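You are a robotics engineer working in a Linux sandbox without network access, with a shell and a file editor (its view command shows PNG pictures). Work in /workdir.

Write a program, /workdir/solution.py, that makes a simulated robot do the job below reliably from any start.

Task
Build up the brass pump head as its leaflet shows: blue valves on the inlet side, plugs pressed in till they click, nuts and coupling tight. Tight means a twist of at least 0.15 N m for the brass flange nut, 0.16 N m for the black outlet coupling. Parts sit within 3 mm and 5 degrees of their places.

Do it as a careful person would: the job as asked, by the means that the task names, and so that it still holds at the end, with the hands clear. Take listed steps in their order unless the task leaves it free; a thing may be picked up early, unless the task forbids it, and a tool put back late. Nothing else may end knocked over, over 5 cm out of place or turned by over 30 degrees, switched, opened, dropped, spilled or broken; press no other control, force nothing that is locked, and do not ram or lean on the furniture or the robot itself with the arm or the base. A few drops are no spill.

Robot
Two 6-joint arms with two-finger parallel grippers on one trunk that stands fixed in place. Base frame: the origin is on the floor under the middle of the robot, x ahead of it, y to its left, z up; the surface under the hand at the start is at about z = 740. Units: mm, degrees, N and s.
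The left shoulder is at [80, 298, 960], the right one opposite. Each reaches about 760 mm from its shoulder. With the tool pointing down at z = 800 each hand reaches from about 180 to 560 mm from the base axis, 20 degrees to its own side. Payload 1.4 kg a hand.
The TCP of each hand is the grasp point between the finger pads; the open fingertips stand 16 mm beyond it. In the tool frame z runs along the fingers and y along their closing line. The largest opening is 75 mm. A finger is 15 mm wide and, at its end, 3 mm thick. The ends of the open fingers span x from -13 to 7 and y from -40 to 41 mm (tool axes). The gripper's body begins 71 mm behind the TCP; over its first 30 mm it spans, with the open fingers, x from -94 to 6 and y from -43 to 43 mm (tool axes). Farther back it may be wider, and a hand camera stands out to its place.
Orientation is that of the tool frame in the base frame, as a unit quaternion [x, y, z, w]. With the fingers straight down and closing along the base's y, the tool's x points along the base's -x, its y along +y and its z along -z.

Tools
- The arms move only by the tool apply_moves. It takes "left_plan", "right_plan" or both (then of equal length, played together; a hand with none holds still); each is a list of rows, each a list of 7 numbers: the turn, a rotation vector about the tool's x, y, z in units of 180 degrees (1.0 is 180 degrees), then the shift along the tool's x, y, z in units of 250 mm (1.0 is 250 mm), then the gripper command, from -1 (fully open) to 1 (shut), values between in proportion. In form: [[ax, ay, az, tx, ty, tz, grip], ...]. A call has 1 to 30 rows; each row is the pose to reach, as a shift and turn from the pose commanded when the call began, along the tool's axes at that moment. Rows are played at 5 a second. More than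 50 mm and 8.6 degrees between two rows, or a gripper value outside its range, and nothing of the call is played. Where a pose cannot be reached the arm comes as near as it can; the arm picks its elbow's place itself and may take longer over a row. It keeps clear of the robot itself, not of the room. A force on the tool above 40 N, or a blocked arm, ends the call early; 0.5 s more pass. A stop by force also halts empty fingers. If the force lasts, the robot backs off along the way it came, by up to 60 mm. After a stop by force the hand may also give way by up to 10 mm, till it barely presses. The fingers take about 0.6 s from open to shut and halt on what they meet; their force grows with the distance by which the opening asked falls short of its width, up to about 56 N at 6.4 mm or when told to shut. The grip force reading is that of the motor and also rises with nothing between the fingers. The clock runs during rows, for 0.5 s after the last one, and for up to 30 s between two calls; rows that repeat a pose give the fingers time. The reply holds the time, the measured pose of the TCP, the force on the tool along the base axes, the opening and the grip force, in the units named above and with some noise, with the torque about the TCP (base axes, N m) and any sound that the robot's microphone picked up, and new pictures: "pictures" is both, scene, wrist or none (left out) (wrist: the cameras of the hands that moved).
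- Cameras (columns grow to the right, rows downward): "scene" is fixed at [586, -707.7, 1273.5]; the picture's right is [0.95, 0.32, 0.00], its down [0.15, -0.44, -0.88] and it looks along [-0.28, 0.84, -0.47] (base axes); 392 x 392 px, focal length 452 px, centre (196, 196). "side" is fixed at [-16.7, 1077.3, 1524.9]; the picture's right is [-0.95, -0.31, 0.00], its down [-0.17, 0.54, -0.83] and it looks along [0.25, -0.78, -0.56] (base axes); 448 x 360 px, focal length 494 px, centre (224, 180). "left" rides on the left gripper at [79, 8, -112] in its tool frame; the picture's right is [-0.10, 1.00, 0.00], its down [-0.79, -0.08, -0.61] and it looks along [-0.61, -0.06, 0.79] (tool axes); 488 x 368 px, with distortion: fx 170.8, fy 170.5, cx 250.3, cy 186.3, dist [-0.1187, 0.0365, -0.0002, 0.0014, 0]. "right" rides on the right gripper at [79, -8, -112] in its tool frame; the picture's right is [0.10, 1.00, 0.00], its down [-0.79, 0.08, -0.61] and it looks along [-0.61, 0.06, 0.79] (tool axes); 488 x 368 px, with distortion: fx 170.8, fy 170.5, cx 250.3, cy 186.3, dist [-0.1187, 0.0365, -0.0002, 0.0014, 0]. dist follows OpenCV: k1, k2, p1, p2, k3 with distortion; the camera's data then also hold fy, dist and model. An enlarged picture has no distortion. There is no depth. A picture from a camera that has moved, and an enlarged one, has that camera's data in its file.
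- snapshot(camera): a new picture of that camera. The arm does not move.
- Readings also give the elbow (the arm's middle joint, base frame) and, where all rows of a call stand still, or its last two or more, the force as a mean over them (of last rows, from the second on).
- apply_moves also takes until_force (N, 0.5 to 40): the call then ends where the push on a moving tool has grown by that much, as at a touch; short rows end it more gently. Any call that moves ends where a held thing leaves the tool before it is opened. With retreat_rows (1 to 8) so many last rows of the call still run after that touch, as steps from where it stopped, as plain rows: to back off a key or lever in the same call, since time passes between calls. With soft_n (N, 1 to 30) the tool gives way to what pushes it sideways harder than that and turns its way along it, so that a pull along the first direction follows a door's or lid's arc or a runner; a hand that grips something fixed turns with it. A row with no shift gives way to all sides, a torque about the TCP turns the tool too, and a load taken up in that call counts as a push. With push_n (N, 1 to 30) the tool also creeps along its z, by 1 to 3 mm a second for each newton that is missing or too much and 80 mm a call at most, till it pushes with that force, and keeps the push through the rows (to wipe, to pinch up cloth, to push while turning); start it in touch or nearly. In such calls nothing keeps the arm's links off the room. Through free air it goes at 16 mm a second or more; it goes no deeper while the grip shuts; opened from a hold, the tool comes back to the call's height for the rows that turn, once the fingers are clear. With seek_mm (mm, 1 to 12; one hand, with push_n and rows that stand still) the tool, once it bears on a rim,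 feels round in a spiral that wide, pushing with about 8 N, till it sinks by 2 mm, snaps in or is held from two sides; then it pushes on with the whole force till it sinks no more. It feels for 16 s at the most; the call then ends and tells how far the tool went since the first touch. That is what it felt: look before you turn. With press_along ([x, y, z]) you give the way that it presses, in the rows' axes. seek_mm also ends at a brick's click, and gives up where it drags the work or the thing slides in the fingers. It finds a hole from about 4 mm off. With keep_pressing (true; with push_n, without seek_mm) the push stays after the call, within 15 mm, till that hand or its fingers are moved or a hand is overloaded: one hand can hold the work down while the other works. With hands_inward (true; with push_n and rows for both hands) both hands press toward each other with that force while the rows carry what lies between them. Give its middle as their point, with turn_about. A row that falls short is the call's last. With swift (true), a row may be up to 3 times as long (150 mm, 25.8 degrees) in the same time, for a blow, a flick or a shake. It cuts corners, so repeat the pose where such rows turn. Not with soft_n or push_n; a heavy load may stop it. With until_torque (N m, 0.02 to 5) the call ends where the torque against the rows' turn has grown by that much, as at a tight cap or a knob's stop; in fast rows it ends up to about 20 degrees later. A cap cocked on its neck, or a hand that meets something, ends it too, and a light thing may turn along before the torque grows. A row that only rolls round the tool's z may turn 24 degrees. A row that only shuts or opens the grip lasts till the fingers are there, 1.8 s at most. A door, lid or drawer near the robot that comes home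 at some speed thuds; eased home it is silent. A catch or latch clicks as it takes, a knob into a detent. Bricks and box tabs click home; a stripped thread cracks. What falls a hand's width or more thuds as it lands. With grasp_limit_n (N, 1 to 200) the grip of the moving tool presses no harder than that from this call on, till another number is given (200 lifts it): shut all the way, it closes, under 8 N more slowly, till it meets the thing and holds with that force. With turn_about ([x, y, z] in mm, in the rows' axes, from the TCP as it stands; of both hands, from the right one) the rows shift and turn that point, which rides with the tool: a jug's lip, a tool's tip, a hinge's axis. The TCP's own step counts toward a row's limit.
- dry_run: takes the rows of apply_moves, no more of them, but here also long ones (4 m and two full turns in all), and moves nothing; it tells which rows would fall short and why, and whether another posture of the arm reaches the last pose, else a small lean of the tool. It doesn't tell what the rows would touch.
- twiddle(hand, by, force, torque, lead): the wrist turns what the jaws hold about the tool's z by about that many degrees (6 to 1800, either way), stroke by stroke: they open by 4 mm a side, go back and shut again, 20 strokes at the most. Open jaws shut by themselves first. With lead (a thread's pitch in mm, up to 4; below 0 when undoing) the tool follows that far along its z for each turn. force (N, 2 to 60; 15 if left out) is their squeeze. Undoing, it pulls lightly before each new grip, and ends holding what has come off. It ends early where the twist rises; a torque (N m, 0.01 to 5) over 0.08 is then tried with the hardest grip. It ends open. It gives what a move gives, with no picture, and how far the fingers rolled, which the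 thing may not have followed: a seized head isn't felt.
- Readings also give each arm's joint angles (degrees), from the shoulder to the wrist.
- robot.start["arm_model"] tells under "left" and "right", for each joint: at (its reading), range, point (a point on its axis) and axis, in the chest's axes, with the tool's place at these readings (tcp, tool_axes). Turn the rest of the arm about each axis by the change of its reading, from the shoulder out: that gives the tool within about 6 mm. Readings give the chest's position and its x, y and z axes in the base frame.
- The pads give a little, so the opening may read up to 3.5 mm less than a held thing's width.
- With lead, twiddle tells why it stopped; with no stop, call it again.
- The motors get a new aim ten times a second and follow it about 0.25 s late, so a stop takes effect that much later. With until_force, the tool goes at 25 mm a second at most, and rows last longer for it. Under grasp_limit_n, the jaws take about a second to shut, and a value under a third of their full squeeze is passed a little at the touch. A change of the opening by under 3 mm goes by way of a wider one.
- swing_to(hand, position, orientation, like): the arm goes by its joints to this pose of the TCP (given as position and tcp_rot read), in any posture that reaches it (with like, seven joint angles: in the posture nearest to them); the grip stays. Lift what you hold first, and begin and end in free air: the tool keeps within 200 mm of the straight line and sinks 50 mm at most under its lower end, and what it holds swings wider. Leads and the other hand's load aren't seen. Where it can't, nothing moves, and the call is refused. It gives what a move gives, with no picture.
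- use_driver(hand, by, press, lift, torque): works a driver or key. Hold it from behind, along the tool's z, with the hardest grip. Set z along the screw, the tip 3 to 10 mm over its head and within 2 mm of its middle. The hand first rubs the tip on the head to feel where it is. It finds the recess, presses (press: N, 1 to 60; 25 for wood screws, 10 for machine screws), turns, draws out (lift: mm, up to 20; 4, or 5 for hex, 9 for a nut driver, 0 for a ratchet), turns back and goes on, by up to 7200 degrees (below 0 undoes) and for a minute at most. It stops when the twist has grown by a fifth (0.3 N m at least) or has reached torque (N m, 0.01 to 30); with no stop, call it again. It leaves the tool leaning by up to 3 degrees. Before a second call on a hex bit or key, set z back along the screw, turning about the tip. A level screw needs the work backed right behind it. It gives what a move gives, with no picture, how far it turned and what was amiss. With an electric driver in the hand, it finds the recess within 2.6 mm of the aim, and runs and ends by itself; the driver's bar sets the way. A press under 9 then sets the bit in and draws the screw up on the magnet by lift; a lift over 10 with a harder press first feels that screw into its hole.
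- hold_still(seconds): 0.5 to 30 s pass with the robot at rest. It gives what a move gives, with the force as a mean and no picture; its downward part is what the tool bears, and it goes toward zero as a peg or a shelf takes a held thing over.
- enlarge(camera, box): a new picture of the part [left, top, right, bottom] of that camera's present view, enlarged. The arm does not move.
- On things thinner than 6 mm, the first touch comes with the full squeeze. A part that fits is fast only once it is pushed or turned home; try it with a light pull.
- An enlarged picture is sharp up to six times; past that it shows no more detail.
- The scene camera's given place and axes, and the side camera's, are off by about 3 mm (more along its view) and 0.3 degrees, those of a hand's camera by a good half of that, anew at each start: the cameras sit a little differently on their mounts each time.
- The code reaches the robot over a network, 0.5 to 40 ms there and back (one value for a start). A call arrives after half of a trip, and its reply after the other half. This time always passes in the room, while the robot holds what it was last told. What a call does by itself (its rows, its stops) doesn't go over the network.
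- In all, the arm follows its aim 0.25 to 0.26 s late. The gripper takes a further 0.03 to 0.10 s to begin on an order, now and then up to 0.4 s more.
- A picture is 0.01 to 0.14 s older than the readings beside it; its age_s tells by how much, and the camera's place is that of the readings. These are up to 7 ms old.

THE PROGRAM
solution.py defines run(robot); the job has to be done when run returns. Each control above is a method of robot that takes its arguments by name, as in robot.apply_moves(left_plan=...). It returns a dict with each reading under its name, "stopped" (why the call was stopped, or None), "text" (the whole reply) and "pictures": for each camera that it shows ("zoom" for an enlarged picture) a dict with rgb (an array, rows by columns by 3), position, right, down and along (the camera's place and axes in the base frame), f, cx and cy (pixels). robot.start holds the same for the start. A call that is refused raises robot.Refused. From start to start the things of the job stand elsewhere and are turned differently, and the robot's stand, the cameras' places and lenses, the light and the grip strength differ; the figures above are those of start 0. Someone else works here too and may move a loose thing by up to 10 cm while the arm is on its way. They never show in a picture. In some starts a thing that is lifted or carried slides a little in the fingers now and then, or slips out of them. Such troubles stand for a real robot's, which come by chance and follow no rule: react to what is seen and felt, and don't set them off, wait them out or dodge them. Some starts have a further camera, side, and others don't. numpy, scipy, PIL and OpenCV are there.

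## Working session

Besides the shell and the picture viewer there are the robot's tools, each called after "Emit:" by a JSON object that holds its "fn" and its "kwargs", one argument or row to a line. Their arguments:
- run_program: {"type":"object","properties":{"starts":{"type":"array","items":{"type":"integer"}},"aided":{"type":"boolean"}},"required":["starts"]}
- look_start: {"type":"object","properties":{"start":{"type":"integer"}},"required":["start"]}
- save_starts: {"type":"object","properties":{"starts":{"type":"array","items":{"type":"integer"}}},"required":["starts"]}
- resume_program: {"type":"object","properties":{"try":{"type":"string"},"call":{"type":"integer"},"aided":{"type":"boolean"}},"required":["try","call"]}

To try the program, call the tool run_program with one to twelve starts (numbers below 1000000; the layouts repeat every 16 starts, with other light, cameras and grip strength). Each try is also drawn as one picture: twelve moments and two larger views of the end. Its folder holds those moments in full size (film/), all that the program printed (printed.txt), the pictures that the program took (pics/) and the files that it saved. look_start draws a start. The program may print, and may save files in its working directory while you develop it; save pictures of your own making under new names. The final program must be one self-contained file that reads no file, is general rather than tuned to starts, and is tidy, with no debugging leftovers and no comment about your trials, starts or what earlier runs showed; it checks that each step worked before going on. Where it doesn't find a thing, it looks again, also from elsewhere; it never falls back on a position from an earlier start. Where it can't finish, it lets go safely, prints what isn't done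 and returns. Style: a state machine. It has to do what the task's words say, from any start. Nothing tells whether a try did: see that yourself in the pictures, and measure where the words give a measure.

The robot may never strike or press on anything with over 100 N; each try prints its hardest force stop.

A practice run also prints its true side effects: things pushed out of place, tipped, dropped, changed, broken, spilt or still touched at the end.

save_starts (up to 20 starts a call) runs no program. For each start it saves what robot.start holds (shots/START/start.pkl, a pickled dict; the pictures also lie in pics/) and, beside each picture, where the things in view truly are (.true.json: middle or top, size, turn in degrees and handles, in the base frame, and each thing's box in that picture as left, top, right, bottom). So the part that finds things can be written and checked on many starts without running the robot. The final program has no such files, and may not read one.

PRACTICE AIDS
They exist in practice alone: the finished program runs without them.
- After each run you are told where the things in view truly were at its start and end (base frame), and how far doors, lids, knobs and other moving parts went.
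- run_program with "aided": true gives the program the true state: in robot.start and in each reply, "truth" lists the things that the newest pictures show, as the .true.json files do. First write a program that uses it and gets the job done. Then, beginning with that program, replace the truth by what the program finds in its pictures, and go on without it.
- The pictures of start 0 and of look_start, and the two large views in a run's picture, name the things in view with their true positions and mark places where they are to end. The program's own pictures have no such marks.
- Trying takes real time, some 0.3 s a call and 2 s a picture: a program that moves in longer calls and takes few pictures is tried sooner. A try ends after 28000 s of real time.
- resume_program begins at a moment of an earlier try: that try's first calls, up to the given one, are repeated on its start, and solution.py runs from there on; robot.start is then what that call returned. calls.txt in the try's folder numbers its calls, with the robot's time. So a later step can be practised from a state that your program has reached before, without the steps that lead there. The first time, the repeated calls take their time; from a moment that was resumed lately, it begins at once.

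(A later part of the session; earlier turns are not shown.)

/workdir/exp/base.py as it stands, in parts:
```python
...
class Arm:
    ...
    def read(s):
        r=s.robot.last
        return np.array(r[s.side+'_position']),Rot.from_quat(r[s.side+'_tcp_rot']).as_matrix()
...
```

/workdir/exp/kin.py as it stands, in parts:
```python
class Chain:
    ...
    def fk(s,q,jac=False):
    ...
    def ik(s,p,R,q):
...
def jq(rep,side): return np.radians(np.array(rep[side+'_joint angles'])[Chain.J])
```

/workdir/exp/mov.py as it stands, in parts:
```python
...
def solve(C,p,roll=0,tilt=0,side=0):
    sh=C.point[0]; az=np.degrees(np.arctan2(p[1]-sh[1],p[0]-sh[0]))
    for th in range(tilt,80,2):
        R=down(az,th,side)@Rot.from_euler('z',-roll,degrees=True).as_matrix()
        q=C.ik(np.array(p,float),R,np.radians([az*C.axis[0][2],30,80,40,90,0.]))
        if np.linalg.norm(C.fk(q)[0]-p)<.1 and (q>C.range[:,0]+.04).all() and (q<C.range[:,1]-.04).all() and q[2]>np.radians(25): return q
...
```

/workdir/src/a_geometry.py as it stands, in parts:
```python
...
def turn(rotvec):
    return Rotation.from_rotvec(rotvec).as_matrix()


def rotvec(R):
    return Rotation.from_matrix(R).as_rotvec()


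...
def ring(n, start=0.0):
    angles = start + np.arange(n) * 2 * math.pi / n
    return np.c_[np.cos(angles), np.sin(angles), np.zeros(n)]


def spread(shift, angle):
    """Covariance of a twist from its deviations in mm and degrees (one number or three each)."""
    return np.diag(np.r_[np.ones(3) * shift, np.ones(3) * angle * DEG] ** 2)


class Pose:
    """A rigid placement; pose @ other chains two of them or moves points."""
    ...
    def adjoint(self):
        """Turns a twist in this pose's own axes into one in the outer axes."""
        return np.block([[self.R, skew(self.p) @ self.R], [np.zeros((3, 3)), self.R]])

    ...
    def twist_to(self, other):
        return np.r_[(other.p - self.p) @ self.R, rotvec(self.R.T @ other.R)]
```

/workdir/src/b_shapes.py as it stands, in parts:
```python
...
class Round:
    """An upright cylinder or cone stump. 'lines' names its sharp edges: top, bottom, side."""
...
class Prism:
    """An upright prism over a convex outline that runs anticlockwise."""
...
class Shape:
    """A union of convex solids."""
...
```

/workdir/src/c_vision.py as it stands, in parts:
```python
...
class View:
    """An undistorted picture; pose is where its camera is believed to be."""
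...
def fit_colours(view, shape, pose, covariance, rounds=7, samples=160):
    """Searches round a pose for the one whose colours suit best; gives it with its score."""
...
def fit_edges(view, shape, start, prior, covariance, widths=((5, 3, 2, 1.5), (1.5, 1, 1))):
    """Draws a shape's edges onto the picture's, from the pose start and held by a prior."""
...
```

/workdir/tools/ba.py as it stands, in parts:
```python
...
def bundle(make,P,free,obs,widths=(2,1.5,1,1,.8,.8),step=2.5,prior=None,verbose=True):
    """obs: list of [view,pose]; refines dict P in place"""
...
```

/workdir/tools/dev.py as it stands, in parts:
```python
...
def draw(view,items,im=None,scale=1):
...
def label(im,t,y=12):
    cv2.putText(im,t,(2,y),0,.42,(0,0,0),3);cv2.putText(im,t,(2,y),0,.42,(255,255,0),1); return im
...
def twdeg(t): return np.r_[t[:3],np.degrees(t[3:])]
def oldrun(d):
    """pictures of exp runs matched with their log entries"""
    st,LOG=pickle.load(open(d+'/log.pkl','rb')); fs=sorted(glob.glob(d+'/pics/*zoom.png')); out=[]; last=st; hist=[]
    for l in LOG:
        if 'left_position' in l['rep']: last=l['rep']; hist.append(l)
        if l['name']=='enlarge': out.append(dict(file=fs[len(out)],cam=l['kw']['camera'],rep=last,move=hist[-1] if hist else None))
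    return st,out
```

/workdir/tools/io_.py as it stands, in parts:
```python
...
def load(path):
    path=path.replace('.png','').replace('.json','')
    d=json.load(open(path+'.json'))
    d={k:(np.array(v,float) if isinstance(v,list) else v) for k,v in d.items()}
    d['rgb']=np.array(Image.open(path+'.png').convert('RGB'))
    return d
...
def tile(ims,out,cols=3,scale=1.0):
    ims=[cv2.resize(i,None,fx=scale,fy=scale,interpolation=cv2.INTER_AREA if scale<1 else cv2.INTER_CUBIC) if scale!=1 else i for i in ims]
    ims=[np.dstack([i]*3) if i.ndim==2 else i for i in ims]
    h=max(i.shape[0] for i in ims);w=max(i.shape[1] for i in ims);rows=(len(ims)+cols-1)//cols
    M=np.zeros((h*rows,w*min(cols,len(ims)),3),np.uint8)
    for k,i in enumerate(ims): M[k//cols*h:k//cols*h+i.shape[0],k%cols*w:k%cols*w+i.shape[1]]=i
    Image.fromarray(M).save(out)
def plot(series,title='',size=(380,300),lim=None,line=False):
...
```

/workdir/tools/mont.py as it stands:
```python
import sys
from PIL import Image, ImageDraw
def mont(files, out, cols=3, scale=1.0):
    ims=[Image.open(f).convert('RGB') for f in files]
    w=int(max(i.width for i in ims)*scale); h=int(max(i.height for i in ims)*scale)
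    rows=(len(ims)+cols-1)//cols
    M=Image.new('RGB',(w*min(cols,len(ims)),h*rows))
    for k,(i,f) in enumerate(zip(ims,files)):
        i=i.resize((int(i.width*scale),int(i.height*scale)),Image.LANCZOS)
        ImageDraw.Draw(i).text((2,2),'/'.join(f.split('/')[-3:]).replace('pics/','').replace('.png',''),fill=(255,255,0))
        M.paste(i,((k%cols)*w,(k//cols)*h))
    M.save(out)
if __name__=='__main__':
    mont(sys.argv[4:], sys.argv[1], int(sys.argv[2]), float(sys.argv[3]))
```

```bash
cd /workdir && cat > tools/d8.py <<'E'
from dev import *
from scipy.spatial.transform import Rotation as Rot
exec(open('exp/kin.py').read())
from scipy.optimize import least_squares
D=pickle.load(open('exp/D8.pkl','rb'))
def getobs(s):
    st,out,H=D[s]
    obs=[]
    for side in('left','right'):
        C=Chain(st,side); p=pickle.load(open(f'shots/{s}/start.pkl','rb'))
        tool=Pose(p[side+'_position'],Rot.from_quat(p[side+'_tcp_rot']).as_matrix()); p=p['pictures'][side]
        mount=tool.inv@Pose(p['position'],turn(rotvec(np.c_[p['right'],p['down'],p['along']])))
        last=C.at; sg=np.zeros(6)
        for o in out:
            if 'fit' not in o or o['cam']!=side: continue
            cam=Pose(*o['campose']); t=cam@mount.inv
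            q=C.ik(t.p,t.R,jq(o['rep'],side)); d=q-last; last=q
            obs.append(dict(side=side,C=C,q=q,d=d,mount=mount,cam=cam,fit=Pose(*o['fit'][:2]),info=o['info'],qc=o['move']['qc'],small=o['move'].get('small'),F=o['rep'][side+'_wrist_force'],T=o['rep'][side+'_ft_torque'],file=o['file']))
    return obs,Pose(*H)
E
cat > /tmp/t.py <<'E'
from d8 import *
ims=[]
for s in D:
    obs,H=getobs(s)
    # joint-space error with head pose as unknown; features per joint
    for o in obs:
        p,R,J,P=o['C'].fk(o['q'],True)
        cam=o['cam']; # twist of cam in own axes per joint
        Jc=np.vstack([cam.R.T@(J[:3]+np.cross(J[3:].T,cam.p-p).T),cam.R.T@J[3:]])
        o['Jc']=Jc; o['P']=P; o['J']=J; o['p']=p
        true=H@o['fit'].inv; o['e']=cam.twist_to(true)
        A=o['fit'].adjoint; o['Jh']=A
        cov=A@np.linalg.inv(o['info']+np.linalg.inv(spread(3,2)))@A.T*.25+spread(.1,.02); o['W']=np.linalg.cholesky(np.linalg.inv(cov)).T
    def grav(o):
        P=o['P'];ax=o['J'][3:].T; g=np.zeros(6)
        tool=o['cam']@o['mount'].inv
        ms=[(1,1.4,(P[1]+P[2])/2),(2,1.0,(P[2]+P[3])/2),(3,.45,(P[3]+P[4])/2),(4,.4,P[5]),(5,.7,tool@[-35,0,-90])]
        for j in range(6):
            for k,m,c in ms:
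                if j<=k: g[j]+=np.cross(c-P[j],[0,0,-9.81*m])@ax[j]/1000
        return g
    def build(opts):
        rows=[];ys=[]
        for o in obs:
            i=o['side']=='right'; cols=[o['Jc']*DEG]; lag=np.degrees(o['qc']-o['q'])
            if 'lag' in opts: cols.append(o['Jc']*np.clip(lag/np.array([.3,1.3,.8,.9,.8,1]),-1,1)*DEG)
            if 'dir' in opts: cols.append(o['Jc']*o['b']*DEG)
            if 'grav' in opts: cols.append(o['Jc']*grav(o)*DEG)
            if 'sgrav' in opts: cols.append(o['Jc']*np.tanh(grav(o)/.05)*DEG)
            if 'scale' in opts: cols.append(o['Jc']*(o['q']-np.radians([0,40,70,60,90,0]))*DEG)
            if 'sin' in opts: cols+= [o['Jc']*np.sin(o['q'])*DEG,o['Jc']*np.cos(o['q'])*DEG]
            if 'mount' in opts: cols.append(np.diag([1,1,1,DEG,DEG,DEG]))
            if 'base' in opts: cols.append((o['cam'].inv@Pose(o['C'].point[0])).adjoint@np.diag([1,1,1,DEG,DEG,DEG]))
            a=np.hstack(cols); z=np.zeros_like(a)
            rows.append(np.hstack([-o['Jh']*[1,1,1,DEG,DEG,DEG],*((z,a) if i else (a,z))])); ys.append(o['e'])
        W=[o['W'] for o in obs]; A=np.vstack([w@r for w,r in zip(W,rows)]); y=np.concatenate([w@e for w,e in zip(W,ys)])
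        reg=np.eye(A.shape[1])*.1; reg[2,2]=reg[3,3]=reg[4,4]=1e4
        x=np.linalg.solve(A.T@A+reg,A.T@y)
        res=np.array([twdeg(o['mount'].adjoint@(e-r@x)) for o,e,r in zip(obs,ys,rows)])
        sm=np.array([o['small'] is not None for o in obs])
        print(s,opts,'chi',np.sqrt(np.mean((y-A@x)**2)).round(2),res[sm].std(0),res[~sm].std(0))
        return x,res
    b=np.zeros(6)
    for o in obs: b=np.clip(b+np.degrees(o['d'])/np.array([.13,.13,.13,.27,.11,.76]),-1,1); o['b']=b
    for opts in (['mount'],['lag','mount'],['dir','mount'],['dir','grav','mount'],['dir','grav','mount','base'],['dir','grav','sgrav','mount'],['dir','grav','scale','mount'],['dir','grav','sin','mount'],['lag','dir','grav','sgrav','scale','mount','base']):
        x,res=build(opts)
        if len(opts) in(3,7): print(x.reshape(-1,6))
E
./py /tmp/t.py
```

```text
2 ['mount'] chi 5.61 [0.71 1.07 0.61 0.16 0.26 0.19] [1.35 1.16 0.9  0.29 0.29 0.34]
2 ['lag', 'mount'] chi 3.19 [0.38 0.37 0.32 0.13 0.24 0.11] [1.05 0.98 0.75 0.25 0.22 0.18]
2 ['dir', 'mount'] chi 3.53 [0.46 0.35 0.42 0.11 0.24 0.12] [1.13 0.96 0.87 0.24 0.25 0.25]
2 ['dir', 'grav', 'mount'] chi 3.15 [0.37 0.35 0.39 0.07 0.08 0.1 ] [0.97 0.93 0.78 0.21 0.22 0.26]
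[[-4.97  0.46  0.    0.09  0.24  0.19]
 [-0.45  0.48 -0.22  1.46 -0.3   0.51]
 [-0.16 -0.07 -0.   -0.06 -0.15 -0.12]
 [ 0.    0.02 -0.02  0.66  0.34 10.48]
 [-0.26  0.65 -1.88 -0.06  0.26  0.24]
 [ 0.21  0.42 -0.13  0.79  0.11 -1.37]
 [-0.14 -0.09 -0.02 -0.06 -0.14 -0.12]
 [ 0.    0.01 -0.02  0.66  0.53  6.53]
 [-0.37 -1.3   1.15 -0.12  0.14 -0.61]]
2 ['dir', 'grav', 'mount', 'base'] chi 2.9 [0.36 0.32 0.37 0.06 0.08 0.08] [0.74 0.79 0.47 0.13 0.15 0.24]
2 ['dir', 'grav', 'sgrav', 'mount'] chi 3.11 [0.36 0.36 0.39 0.07 0.08 0.1 ] [0.97 0.9  0.81 0.21 0.23 0.26]
2 ['dir', 'grav', 'scale', 'mount'] chi 3.12 [0.36 0.35 0.37 0.07 0.08 0.1 ] [0.95 0.93 0.8  0.21 0.22 0.26]
2 ['dir', 'grav', 'sin', 'mount'] chi 3.04 [0.35 0.37 0.37 0.07 0.08 0.1 ] [0.87 0.93 0.85 0.22 0.22 0.24]
2 ['lag', 'dir', 'grav', 'sgrav', 'scale', 'mount', 'base'] chi 2.09 [0.26 0.25 0.23 0.05 0.06 0.05] [0.56 0.54 0.43 0.11 0.13 0.17]
[[ 7.47 -3.36 -0.   -0.   -0.   -0.73]
 [ 0.22 -0.36  0.27  1.52 -0.42  0.32]
 [-0.14 -0.11 -0.01 -0.06 -0.1  -0.18]
 [-0.05  0.    0.01 -0.04 -0.05 -0.01]
 [ 0.    0.07 -0.12  0.7   0.12  0.63]
 [ 0.   -0.36  0.27  0.06  0.06  0.13]
 [ 0.06 -0.16  0.04  0.23  0.06 -0.03]
 [-0.06  1.37 -2.3   0.06  0.32 -0.01]
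 [17.2   0.94 -4.38  0.28 -0.34 -0.22]
 [-0.37  0.09 -0.09  0.93 -0.14 -1.57]
 [-0.13 -0.12 -0.04 -0.11 -0.15 -0.15]
 [-0.06  0.    0.01 -0.01 -0.02  0.  ]
 [ 0.    0.06  0.02  0.44  0.6  -1.07]
 [ 0.    0.09 -0.09  0.07  0.01  0.05]
 [-0.03 -0.17  0.   -0.03 -0.24 -0.08]
 [-0.6  -0.8   1.33 -0.03  0.12 -0.3 ]
 [ 7.54  2.6  -2.66 -0.17 -1.05 -0.37]]
4 ['mount'] chi 5.8 [0.72 1.07 0.51 0.16 0.21 0.19] [1.04 1.37 0.7  0.33 0.29 0.41]
4 ['lag', 'mount'] chi 3.29 [0.36 0.44 0.3  0.11 0.2  0.1 ] [0.81 1.06 0.55 0.25 0.24 0.2 ]
4 ['dir', 'mount'] chi 3.85 [0.42 0.38 0.34 0.11 0.21 0.13] [0.86 1.2  0.59 0.26 0.25 0.3 ]
4 ['dir', 'grav', 'mount'] chi 3.51 [0.36 0.36 0.33 0.08 0.09 0.12] [0.84 0.97 0.68 0.19 0.22 0.31]
[[ 2.34 -0.62 -0.   -0.01  0.19 -0.27]
 [ 0.18  0.65  0.33 -0.93  0.02 -1.45]
 [-0.15 -0.07 -0.03 -0.08 -0.12 -0.13]
 [ 0.   -0.   -0.13  0.65  0.13  7.97]
 [ 0.5   0.95 -3.39 -0.01  0.01  0.38]
 [-1.    0.16 -0.26 -0.45 -2.73 -3.29]
 [-0.15 -0.08 -0.02 -0.08 -0.12 -0.17]
 [ 0.    0.02  0.02  0.64  0.45  8.45]
 [-1.18  0.53 -2.27 -0.08  0.4  -0.61]]
4 ['dir', 'grav', 'mount', 'base'] chi 3.35 [0.37 0.35 0.31 0.06 0.1  0.11] [0.73 0.87 0.53 0.15 0.17 0.31]
4 ['dir', 'grav', 'sgrav', 'mount'] chi 3.5 [0.35 0.36 0.33 0.08 0.09 0.12] [0.85 0.96 0.68 0.19 0.22 0.31]
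4 ['dir', 'grav', 'scale', 'mount'] chi 3.34 [0.36 0.35 0.32 0.09 0.1  0.12] [0.89 0.95 0.62 0.18 0.2  0.28]
4 ['dir', 'grav', 'sin', 'mount'] chi 3.2 [0.34 0.36 0.31 0.07 0.09 0.12] [0.92 0.84 0.62 0.2  0.22 0.28]
4 ['lag', 'dir', 'grav', 'sgrav', 'scale', 'mount', 'base'] chi 2.48 [0.27 0.3  0.25 0.06 0.09 0.06] [0.6  0.68 0.46 0.15 0.15 0.19]
[[10.63  3.59 -0.   -0.   -0.   -0.22]
 [ 0.01  0.24 -0.1  -0.71 -0.11 -1.51]
 [-0.13 -0.11 -0.04 -0.09 -0.14 -0.21]
 [-0.06  0.01 -0.01 -0.03 -0.02  0.01]
 [ 0.   -0.01 -0.02  0.35 -3.24  0.9 ]
 [ 0.    0.24 -0.1   0.05  0.01 -0.09]
 [ 0.15  0.27  0.09 -0.16 -2.23 -0.19]
 [ 0.58  0.39 -2.28 -0.07  0.03  0.24]
 [ 7.52  3.76 -1.08  0.32 -0.32 -0.01]
 [-0.55 -0.02 -0.07 -0.66 -2.93 -3.39]
 [-0.1  -0.07 -0.02 -0.1  -0.18 -0.22]
 [-0.08 -0.02 -0.02 -0.02  0.01  0.01]
 [ 0.    0.03  0.04  0.71  0.34 -0.15]
 [ 0.   -0.02 -0.07  0.04  0.07  0.04]
 [ 0.11  0.27  0.26  0.38  0.03 -0.16]
 [-1.26  0.6  -2.24  0.01  0.43 -0.46]
 [ 8.23  3.82 -0.99 -0.29 -0.49 -0.55]]
```

```bash
cd /workdir && cat > /tmp/t.py <<'E'
from d8 import *
ims=[]
S=[[] for j in range(6)]
for s in (2,4):
    st,LOG=pickle.load(open(f'runs/008_start{s}/log.pkl','rb'))
    for side in('left','right'):
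        C=Chain(st,side); A=[];B=[]
        for l in LOG:
            if 'qc' in l and l['cmd'][0]==side:
                r=l['rep']; q=jq(r,side); J=C.fk(q,True)[2]
                tau=J.T@np.r_[np.array(r[side+'_wrist_force'])/1000,r[side+'_ft_torque']]
                A.append(np.degrees(l['qc']-q)); B.append(-tau)
        A=np.array(A);B=np.array(B)
        print(s,side,[np.polyfit(A[:,j]*DEG,B[:,j],1).round(2) for j in range(6)])
        for j in range(6): S[j].append(np.c_[A[:,j],B[:,j]])
tile([plot(S[j],f'j{j} tau vs lag') for j in range(6)],'view/a.png')
E
./py /tmp/t.py
```

```text
2 left [array([46.42,  0.04]), array([-16.38,  -0.19]), array([92.23,  0.37]), array([-29.64,   0.31]), array([ 5.45, -0.04]), array([ 2.87, -0.01])]
2 right [array([29.22, -0.  ]), array([-13.94,  -0.06]), array([117.74,   0.04]), array([-25.43,  -0.16]), array([ 4.33, -0.01]), array([3.65, 0.01])]
4 left [array([41.49, -0.02]), array([-16.87,  -0.14]), array([117.23,  -0.14]), array([-22.88,  -0.08]), array([ 5.24, -0.02]), array([3.44, 0.01])]
4 right [array([38.32,  0.03]), array([-9.72, -0.05]), array([104.83,   0.18]), array([-19.16,   0.05]), array([ 4.73, -0.03]), array([3.67, 0.01])]
```

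View /workdir/view/a.png

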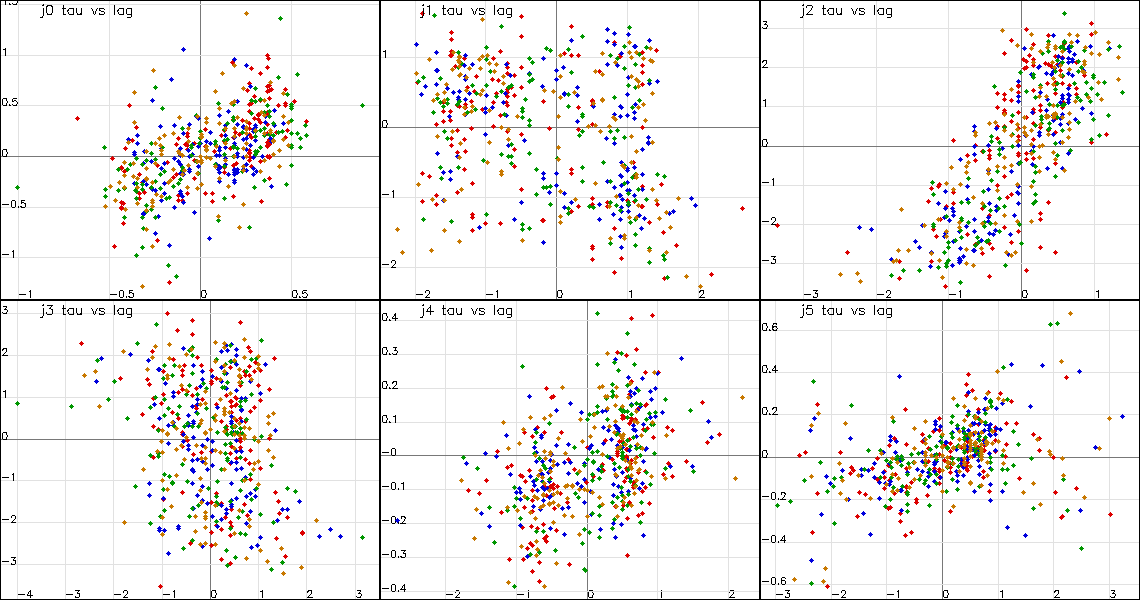

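```bash
cd /workdir && cat > /tmp/t.py <<'E'
from d8 import *
ims=[]
S=[[] for j in range(6)]
for s in (2,4):
    st,LOG=pickle.load(open(f'runs/008_start{s}/log.pkl','rb'))
    for side in('left','right'):
        C=Chain(st,side); A=[];B=[];M=[];F=[];M2=[];T=[]
        for l in LOG:
            if 'qc' in l and l['cmd'][0]==side:
                r=l['rep']; q=jq(r,side); J=C.fk(q,True)[2]
                f=np.array(r[side+'_wrist_force']); t=np.array(r[side+'_ft_torque'])
                tau=np.r_[(J[:3].T@f/1000)[:3],(J[3:].T@t)[3:]]
                A.append(np.degrees(l['qc']-q)); B.append(-tau)
                M.append(-np.linalg.pinv(J[:3].T/1000)*(l['qc']-q)); F.append(f)
                M2.append(-np.linalg.pinv(J[3:].T)*(l['qc']-q)); T.append(t)
        A=np.array(A);B=np.array(B)
        k=np.linalg.lstsq(np.vstack(M),np.concatenate(F),rcond=None)[0]; print(k,(np.array(M)@k-F).std(0),np.std(F,0))
        k=np.linalg.lstsq(np.vstack(M2),np.concatenate(T),rcond=None)[0]; print(k,(np.array(M2)@k-T).std(0),np.std(T,0))
        for j in range(6): S[j].append(np.c_[A[:,j],B[:,j]])
tile([plot(S[j],f'j{j} tau vs lag') for j in range(6)],'view/a.png')
E
./py /tmp/t.py
```

```text
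[ 48.64  38.51 165.42   7.5    4.57  26.27] [3.89 3.2  1.67] [5.05 4.04 1.63]
[-0.25  0.05  4.58 13.01  4.48  4.74] [0.04 0.03 0.04] [0.08 0.06 0.06]
[ 32.57  34.05 201.67   2.26   5.93  43.63] [2.81 1.89 1.33] [5.   3.24 1.59]
[-2.15 -0.86  2.02 10.23  3.66  5.18] [0.04 0.04 0.04] [0.06 0.06 0.07]
[ 44.05  33.62 203.97   6.2   10.13  19.26] [3.04 2.25 1.35] [4.95 3.58 1.71]
[ 0.11 -0.55  2.89 11.08  4.07  4.3 ] [0.04 0.04 0.04] [0.06 0.07 0.05]
[ 43.41  38.28 186.37   9.55  15.32  30.48] [3.   2.33 1.45] [5.03 3.63 1.73]
[ 1.59 -1.32  2.76 11.92  3.81  4.87] [0.04 0.03 0.04] [0.06 0.06 0.06]
```

View /workdir/view/a.png

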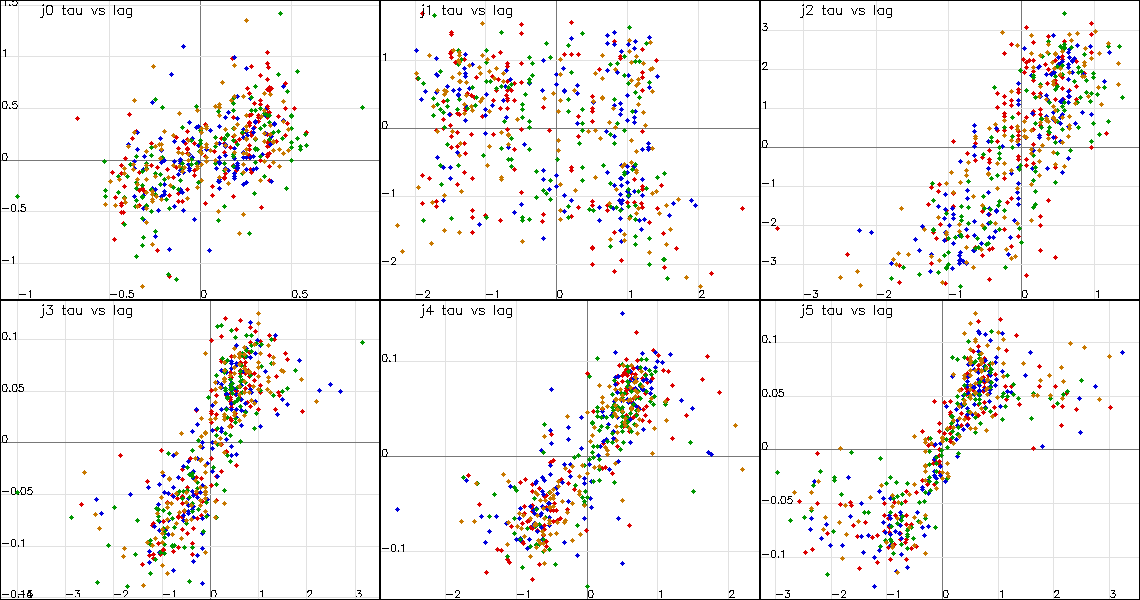

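```bash
cd /workdir && cat > /tmp/t.py <<'E'
from d8 import *
S=[[] for j in range(6)]
for s in (2,4):
    st,LOG=pickle.load(open(f'runs/008_start{s}/log.pkl','rb'))
    for side in('left','right'):
      for w in (3,4):
        C=Chain(st,side); A=[];B=[]
        for l in LOG:
            if 'qc' in l and l['cmd'][0]==side:
                r=l['rep']; q=jq(r,side); p,R,J,P=C.fk(q,True)
                W=P[3] if w==3 else p-R@[44.4,0,166.3]
                Jw=np.cross(J[3:,:3].T,W-P[:3])/1000
                f=np.array(r[side+'_wrist_force'])
                A.append(np.degrees(l['qc']-q)); B.append(-Jw@f)
        A=np.array(A);B=np.array(B)
        for j in range(3): S[j+(w-3)*3].append(np.c_[A[:,j],B[:,j]])
tile([plot(S[j],f'j{j%3} tau vs lag') for j in range(6)],'view/a.png')
E
./py /tmp/t.py
```

```text
(no output)
```

View /workdir/view/a.png

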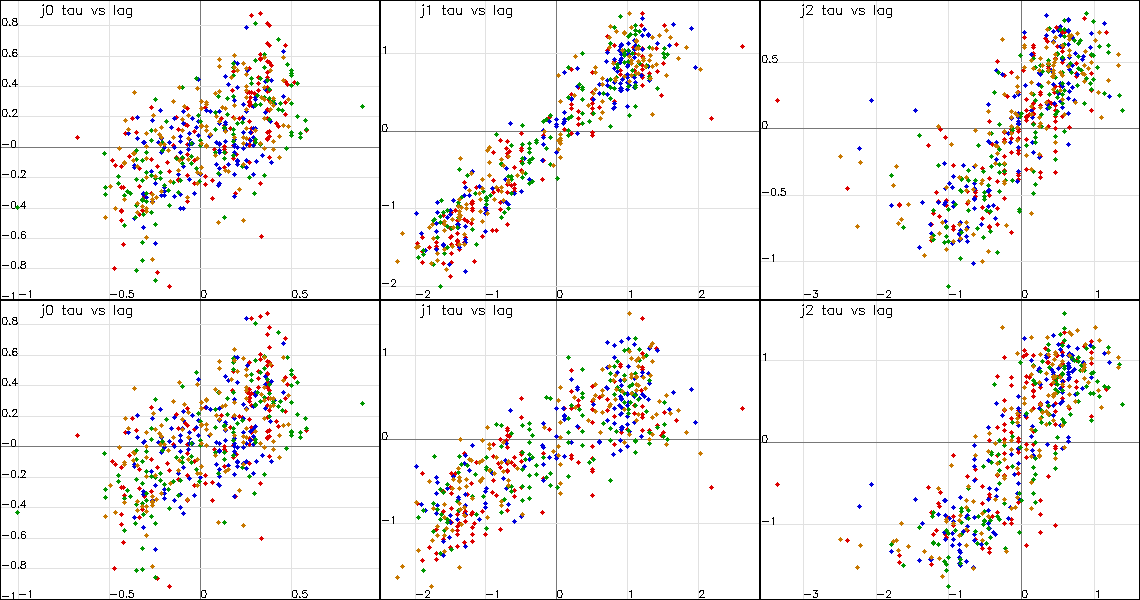

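```bash
cd /workdir
ls runs/007_start2/pics | head -30; python3 tools/mont.py view/a.png 3 0.7 runs/007_start2/pics/00[4-8]_zoom.png
```

```text
000_left.json
000_left.png
000_right.json
000_right.png
000_scene.json
000_scene.png
000_side.json
000_side.png
003_scene.json
003_scene.png
004_zoom.json
004_zoom.png
005_zoom.json
005_zoom.png
006_zoom.json
006_zoom.png
007_zoom.json
007_zoom.png
008_zoom.json
008_zoom.png
011_zoom.json
011_zoom.png
012_zoom.json
012_zoom.png
013_zoom.json
013_zoom.png
017_zoom.json
017_zoom.png
018_zoom.json
018_zoom.png
```

View /workdir/view/a.png

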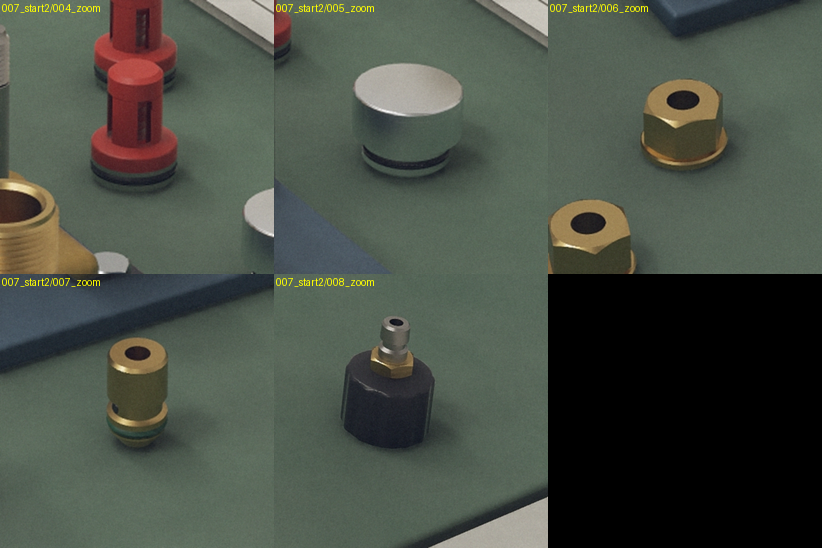

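```bash
cd /workdir && cat runs/007_start2/pics/004_zoom.json; echo; cat > /tmp/t.py <<'E'
from ba import *
import json
T=json.load(open('shots/2/pics/000_scene.true.json'))['things']
for t in T: print(t['name'],t['centre'],t['size'],t['yaw'])
ims=[]
for k in range(4,9):
    p=load(f'runs/007_start2/pics/00{k}_zoom'); im=p['rgb'][50:290,96:296]; im=cv2.resize(np.clip((im/255.)**.7*255,0,255).astype(np.uint8),None,fx=2.5,fy=2.5,interpolation=cv2.INTER_CUBIC); ims.append(im)
    c=onz(p,(196,196),750); print(c,p['f']/np.linalg.norm(c-p['position']),np.degrees(np.arcsin(-ray(p,(196,196))[2])))
tile(ims,'view/a.png',3)
E
./py /tmp/t.py
```

```text
{"position": [30.6, -799.8, 1215.5], "right": [0.8722, -0.4891, 0.0], "down": [-0.1842, -0.3285, -0.9264], "along": [0.4531, 0.808, -0.3766], "f": 5737.2, "cx": -38.6, "cy": -268.2, "age_s": 0.074}
blue check valve [466.0, 219.0, 755.0] [22.0, 22.0, 30.0] 26.0
blue check valve [235.0, 285.0, 755.0] [22.0, 22.0, 30.0] 135.0
blue check valve [378.0, 236.0, 755.0] [22.0, 22.0, 30.0] -166.0
black valve cover [220.0, -32.0, 756.0] [180.0, 30.0, 8.0] -90.0
red check valve [544.0, 24.0, 755.0] [22.0, 22.0, 30.0] 118.0
red check valve [211.0, 171.0, 755.0] [22.0, 22.0, 30.0] -149.0
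red check valve [514.0, -23.0, 755.0] [22.0, 22.0, 30.0] 34.0
black valve cover [280.0, -32.0, 756.0] [180.0, 30.0, 8.0] -90.0
large jetter [373.0, -221.0, 753.0] [16.0, 16.0, 26.0] -180.0
valve plug [447.0, 271.0, 750.0] [28.0, 27.0, 20.0] -100.0
valve plug [519.0, -92.0, 750.0] [28.0, 27.0, 20.0] -154.0
valve plug [177.0, 37.0, 750.0] [28.0, 27.0, 20.0] 2.0
brass flange nut [314.0, -221.0, 747.0] [23.0, 22.0, 14.0] -67.0
brass flange nut [259.0, -162.0, 747.0] [23.0, 22.0, 14.0] 101.0
valve plug [440.0, 140.0, 750.0] [28.0, 27.0, 20.0] 112.0
valve plug [219.0, 101.0, 750.0] [28.0, 27.0, 20.0] -44.0
[519.09 -14.87 750.  ] 5.542633482536399 26.725299354387463
[518.86 -92.36 750.  ] 5.562828009231736 28.437703355631406
[ 311.91 -225.17  750.  ] 5.32267330697402 36.03878213570195
[ 374.91 -217.78  750.  ] 5.345887340289509 34.542256562405896
[ 558.05 -315.43  750.  ] 3.1615294880502094 33.02538429415699
```

View /workdir/view/a.png

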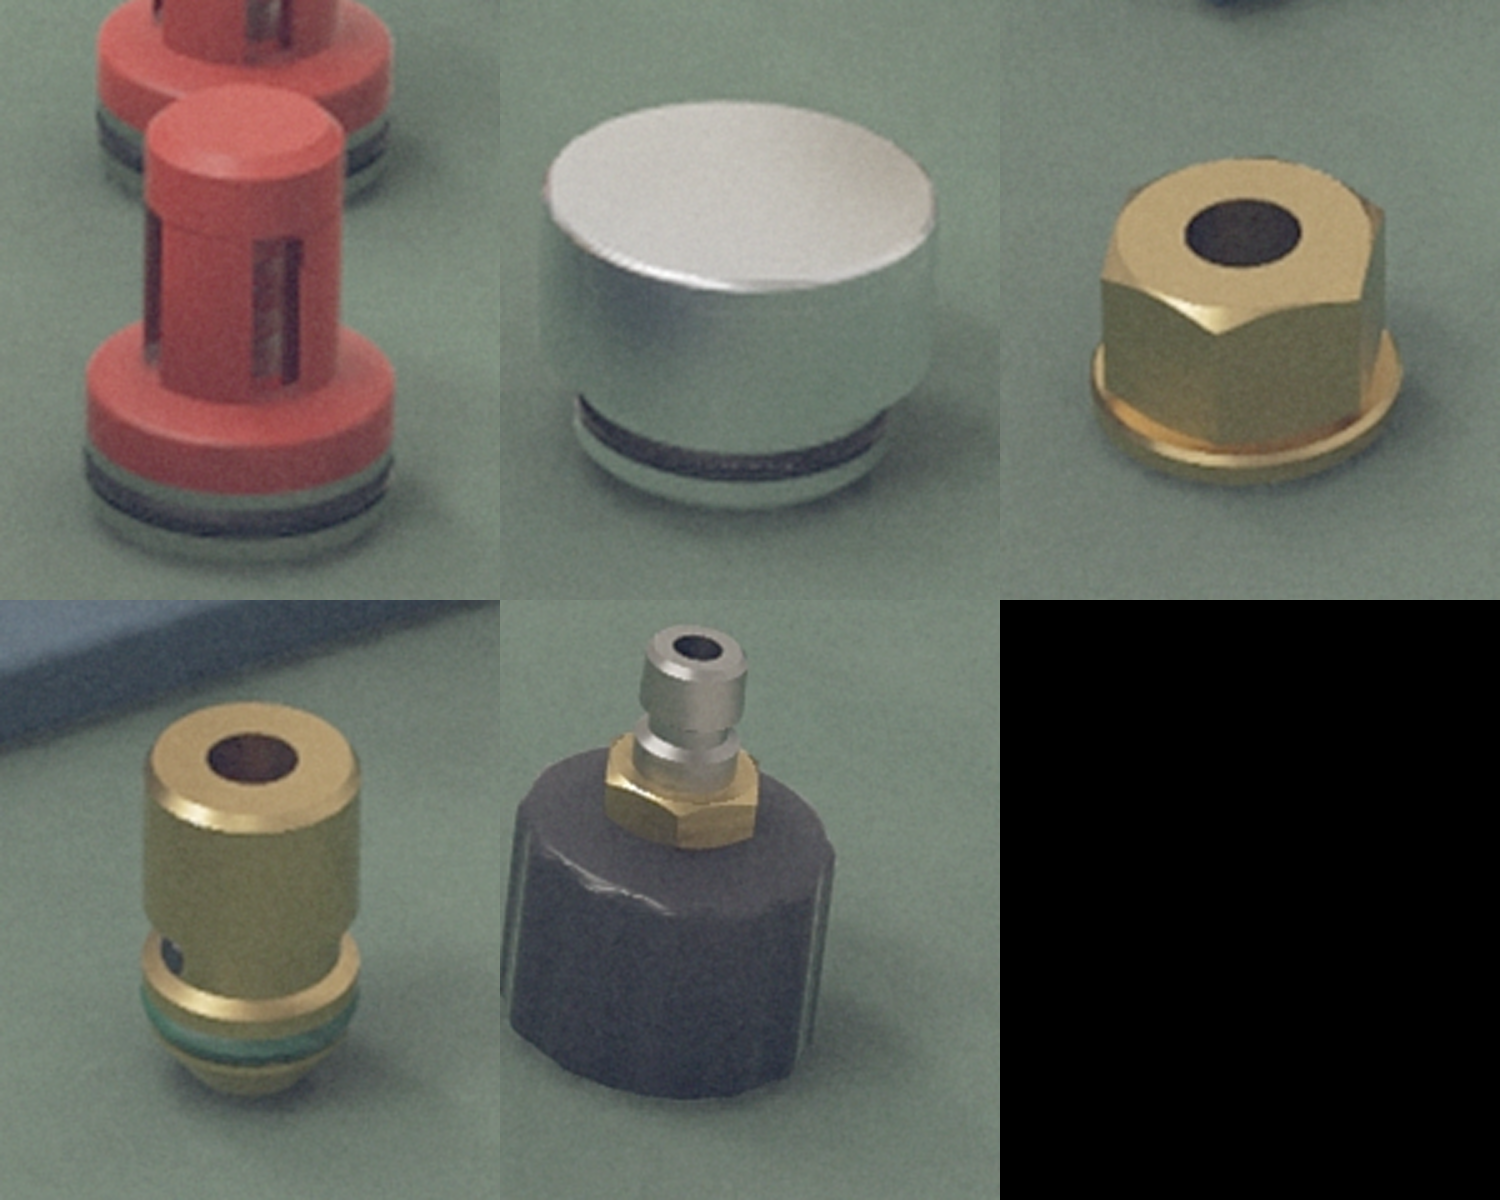

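```bash
cd /workdir && cat > tools/parts.py <<'E'
from ba import *
def valve(P,c=RED): return Shape([Round(ANY,0,P['z0'],11,lines=''),Round(BLACK,P['z0'],P['z1'],P['r'],lines='tb'),Round(ANY,P['z1'],P['z2'],P['r'],lines=''),Round(c,P['z2'],P['z3'],P['r']),Round(c,P['z3'],P['z4'],P['s'],lines='ts')])
def plug(P): return Shape([Round(ANY,0,P['z0'],P['r'],lines='b'),Round(BLACK,P['z0'],P['z1'],P['r'],lines='tb'),Round(ANY,P['z1'],P['z2'],P['r'],lines=''),Round(ANY,P['z2'],P['z3']-1,P['s'],lines='bs'),Round(STEEL,P['z3']-1,P['z3'],P['s'],P['t'],lines='t')])
def nut(P): return Shape([Round(BRASS,P['z0'],P['z1'],P['r'],lines='tb'),Prism(BRASS,P['z1'],P['z2'],ring(6)*P['s'],lines='s'),Round(BRASS,P['z2'],P['z3'],P['t'],lines='t',holes=[(0,0,P['h'])])])
def jetter(P): return Shape([Round(BRASS,0,P['z0'],P['b'],P['r'],lines='b'),Round(ANY,P['z0'],P['z1'],P['r'],lines='t'),Round(BRASS,P['z1'],P['z2'],P['r'],lines='t'),Round(BRASS,P['z2'],P['z3'],6.3,lines=''),Round(BRASS,P['z3'],P['z4'],P['r'],lines='ts'),Round(BRASS,P['z4'],P['z5'],P['r'],6.7,lines='',holes=[(0,0,P['h'])])])
def coupling(P): return Shape([Round(BLACK,0,P['z0'],P['r']),Round(BRASS,P['z0'],P['z1'],P['s'],lines='b'),Round(STEEL,P['z1'],P['z2'],P['t'],lines='ts',holes=[(0,0,P['h'])])])
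PP=dict(valve=dict(z0=2,z1=4,z2=5.5,z3=9.5,z4=29.5,r=11,s=7),plug=dict(z0=2,z1=4,z2=8,z3=19.7,r=11,s=14,t=13.8),nut=dict(z0=0,z1=2,z2=12.5,z3=14,r=11.5,s=10.9,t=9.5,h=4.2),
 jetter=dict(z0=4,z1=7.5,z2=9,z3=13,z4=25,z5=26,b=4.5,r=7.8,h=3.2),coupling=dict(z0=29,z1=36,z2=53,r=19.5,s=8.5,t=6,h=3))
E
cat > /tmp/t.py <<'E'
from parts import *
ims=[]
for k,(name,mk,c,yaw) in enumerate([('valve',valve,(514,-23),0),('plug',plug,(519,-92),0),('nut',nut,(314,-221),-67),('jetter',jetter,(373,-221),0),('coupling',coupling,(548,-326),0)]):
    v=View(load(f'runs/007_start2/pics/00{k+4}_zoom')); P=PP[name]
    prior=v.pose.inv@Pose([*c,740],turn(Z*yaw*DEG)); cov=spread([6,6,.05],[.1,.1,20])
    pose,sc=fit_colours(v,mk(P),prior,cov)
    f=fit_edges(v,mk(P),pose,prior,cov,((6,4,3),(3,2,1.5),(1.5,1,1))); print(name,sc,f.support,(v.pose@f.pose).p)
    obs=[[v,f.pose]]
    free=[a for a in P if (name,a) not in[('valve','z4'),('plug','z3'),('nut','z3'),('nut','z2'),('jetter','z5'),('jetter','z3'),('jetter','z0')]]
    bundle(mk,P,free,obs,widths=(4,3,2,2,1.5,1,1,1),step=.8,prior=spread([6,6,.001],[.01,.01,20]),verbose=False)
    v.rgb=(v.rgb/255)**.7*255
    ims.append(draw(v,[(mk(P),obs[0][1],(0,255,255))],scale=2.5)[125:725,230:730])
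tile(ims,'view/a.png',3)
E
./py /tmp/t.py
```

```text
valve 0.8271812570477541 0.6671502053284846 [518.18 -15.09 740.  ]
{'z0': 3.01, 'z1': 5.31, 'z2': 6.64, 'z3': 10.44, 'z4': 29.5, 'r': 11.04, 's': 7.05}
plug 0.8967538288625181 0.5200321176894691 [522.55 -84.93 739.99]
{'z0': 2.39, 'z1': 4.67, 'z2': 6.12, 'z3': 19.7, 'r': 10.88, 's': 13.24, 't': 14.15}
nut 0.8544399456898888 0.6725968388321789 [ 316.28 -215.64  740.  ]
{'z0': 0.27, 'z1': 1.75, 'z2': 12.5, 'z3': 14.0, 'r': 11.45, 's': 11.08, 't': 9.5, 'h': 4.22}
jetter 0.7656320205319445 0.7272071603774368 [ 376.08 -215.84  740.01]
{'z0': 4.0, 'z1': 7.19, 'z2': 8.81, 'z3': 13.0, 'z4': 24.95, 'z5': 26.0, 'b': 4.45, 'r': 7.93, 'h': 3.24}
coupling 0.586121482227865 0.3799003399964362 [ 552.26 -307.38  739.99]
{'z0': 26.5, 'z1': 36.0, 'z2': 51.03, 'r': 17.74, 's': 5.64, 't': 5.07, 'h': 2.68}
```

View /workdir/view/a.png

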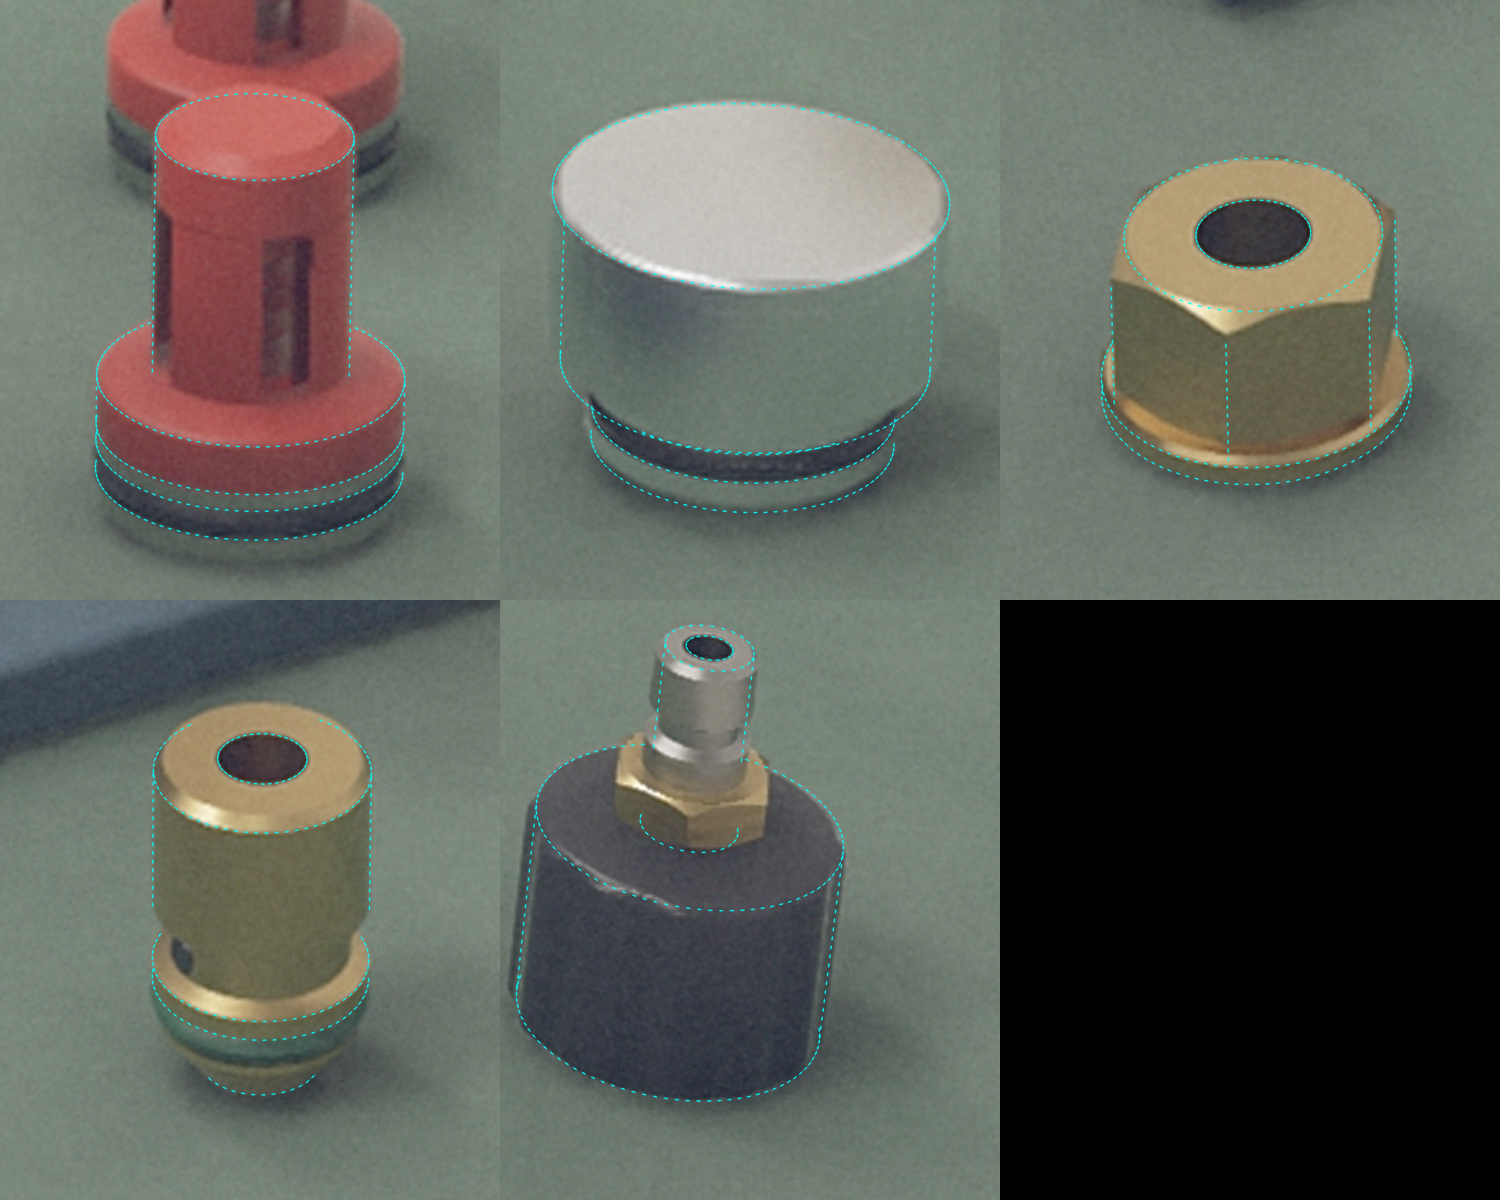

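```bash
cd /workdir && ls runs/006_start0/pics/*zoom.png | wc -l; cat > /tmp/t.py <<'E'
from dev import *
st,out=oldrun('runs/006_start12')
ims=[]
for i,o in enumerate(out):
    p=load(o['file']); ims.append(label(cv2.resize(p['rgb'],(300,226),interpolation=cv2.INTER_AREA),f"{i} {o['cam']} f{p['f']:.0f} {p['position'].round()}"))
print(p['rgb'].shape)
tile(ims[:36],'view/a.png',6)
E
./py /tmp/t.py
```

```text
26
(372, 488, 3)
```

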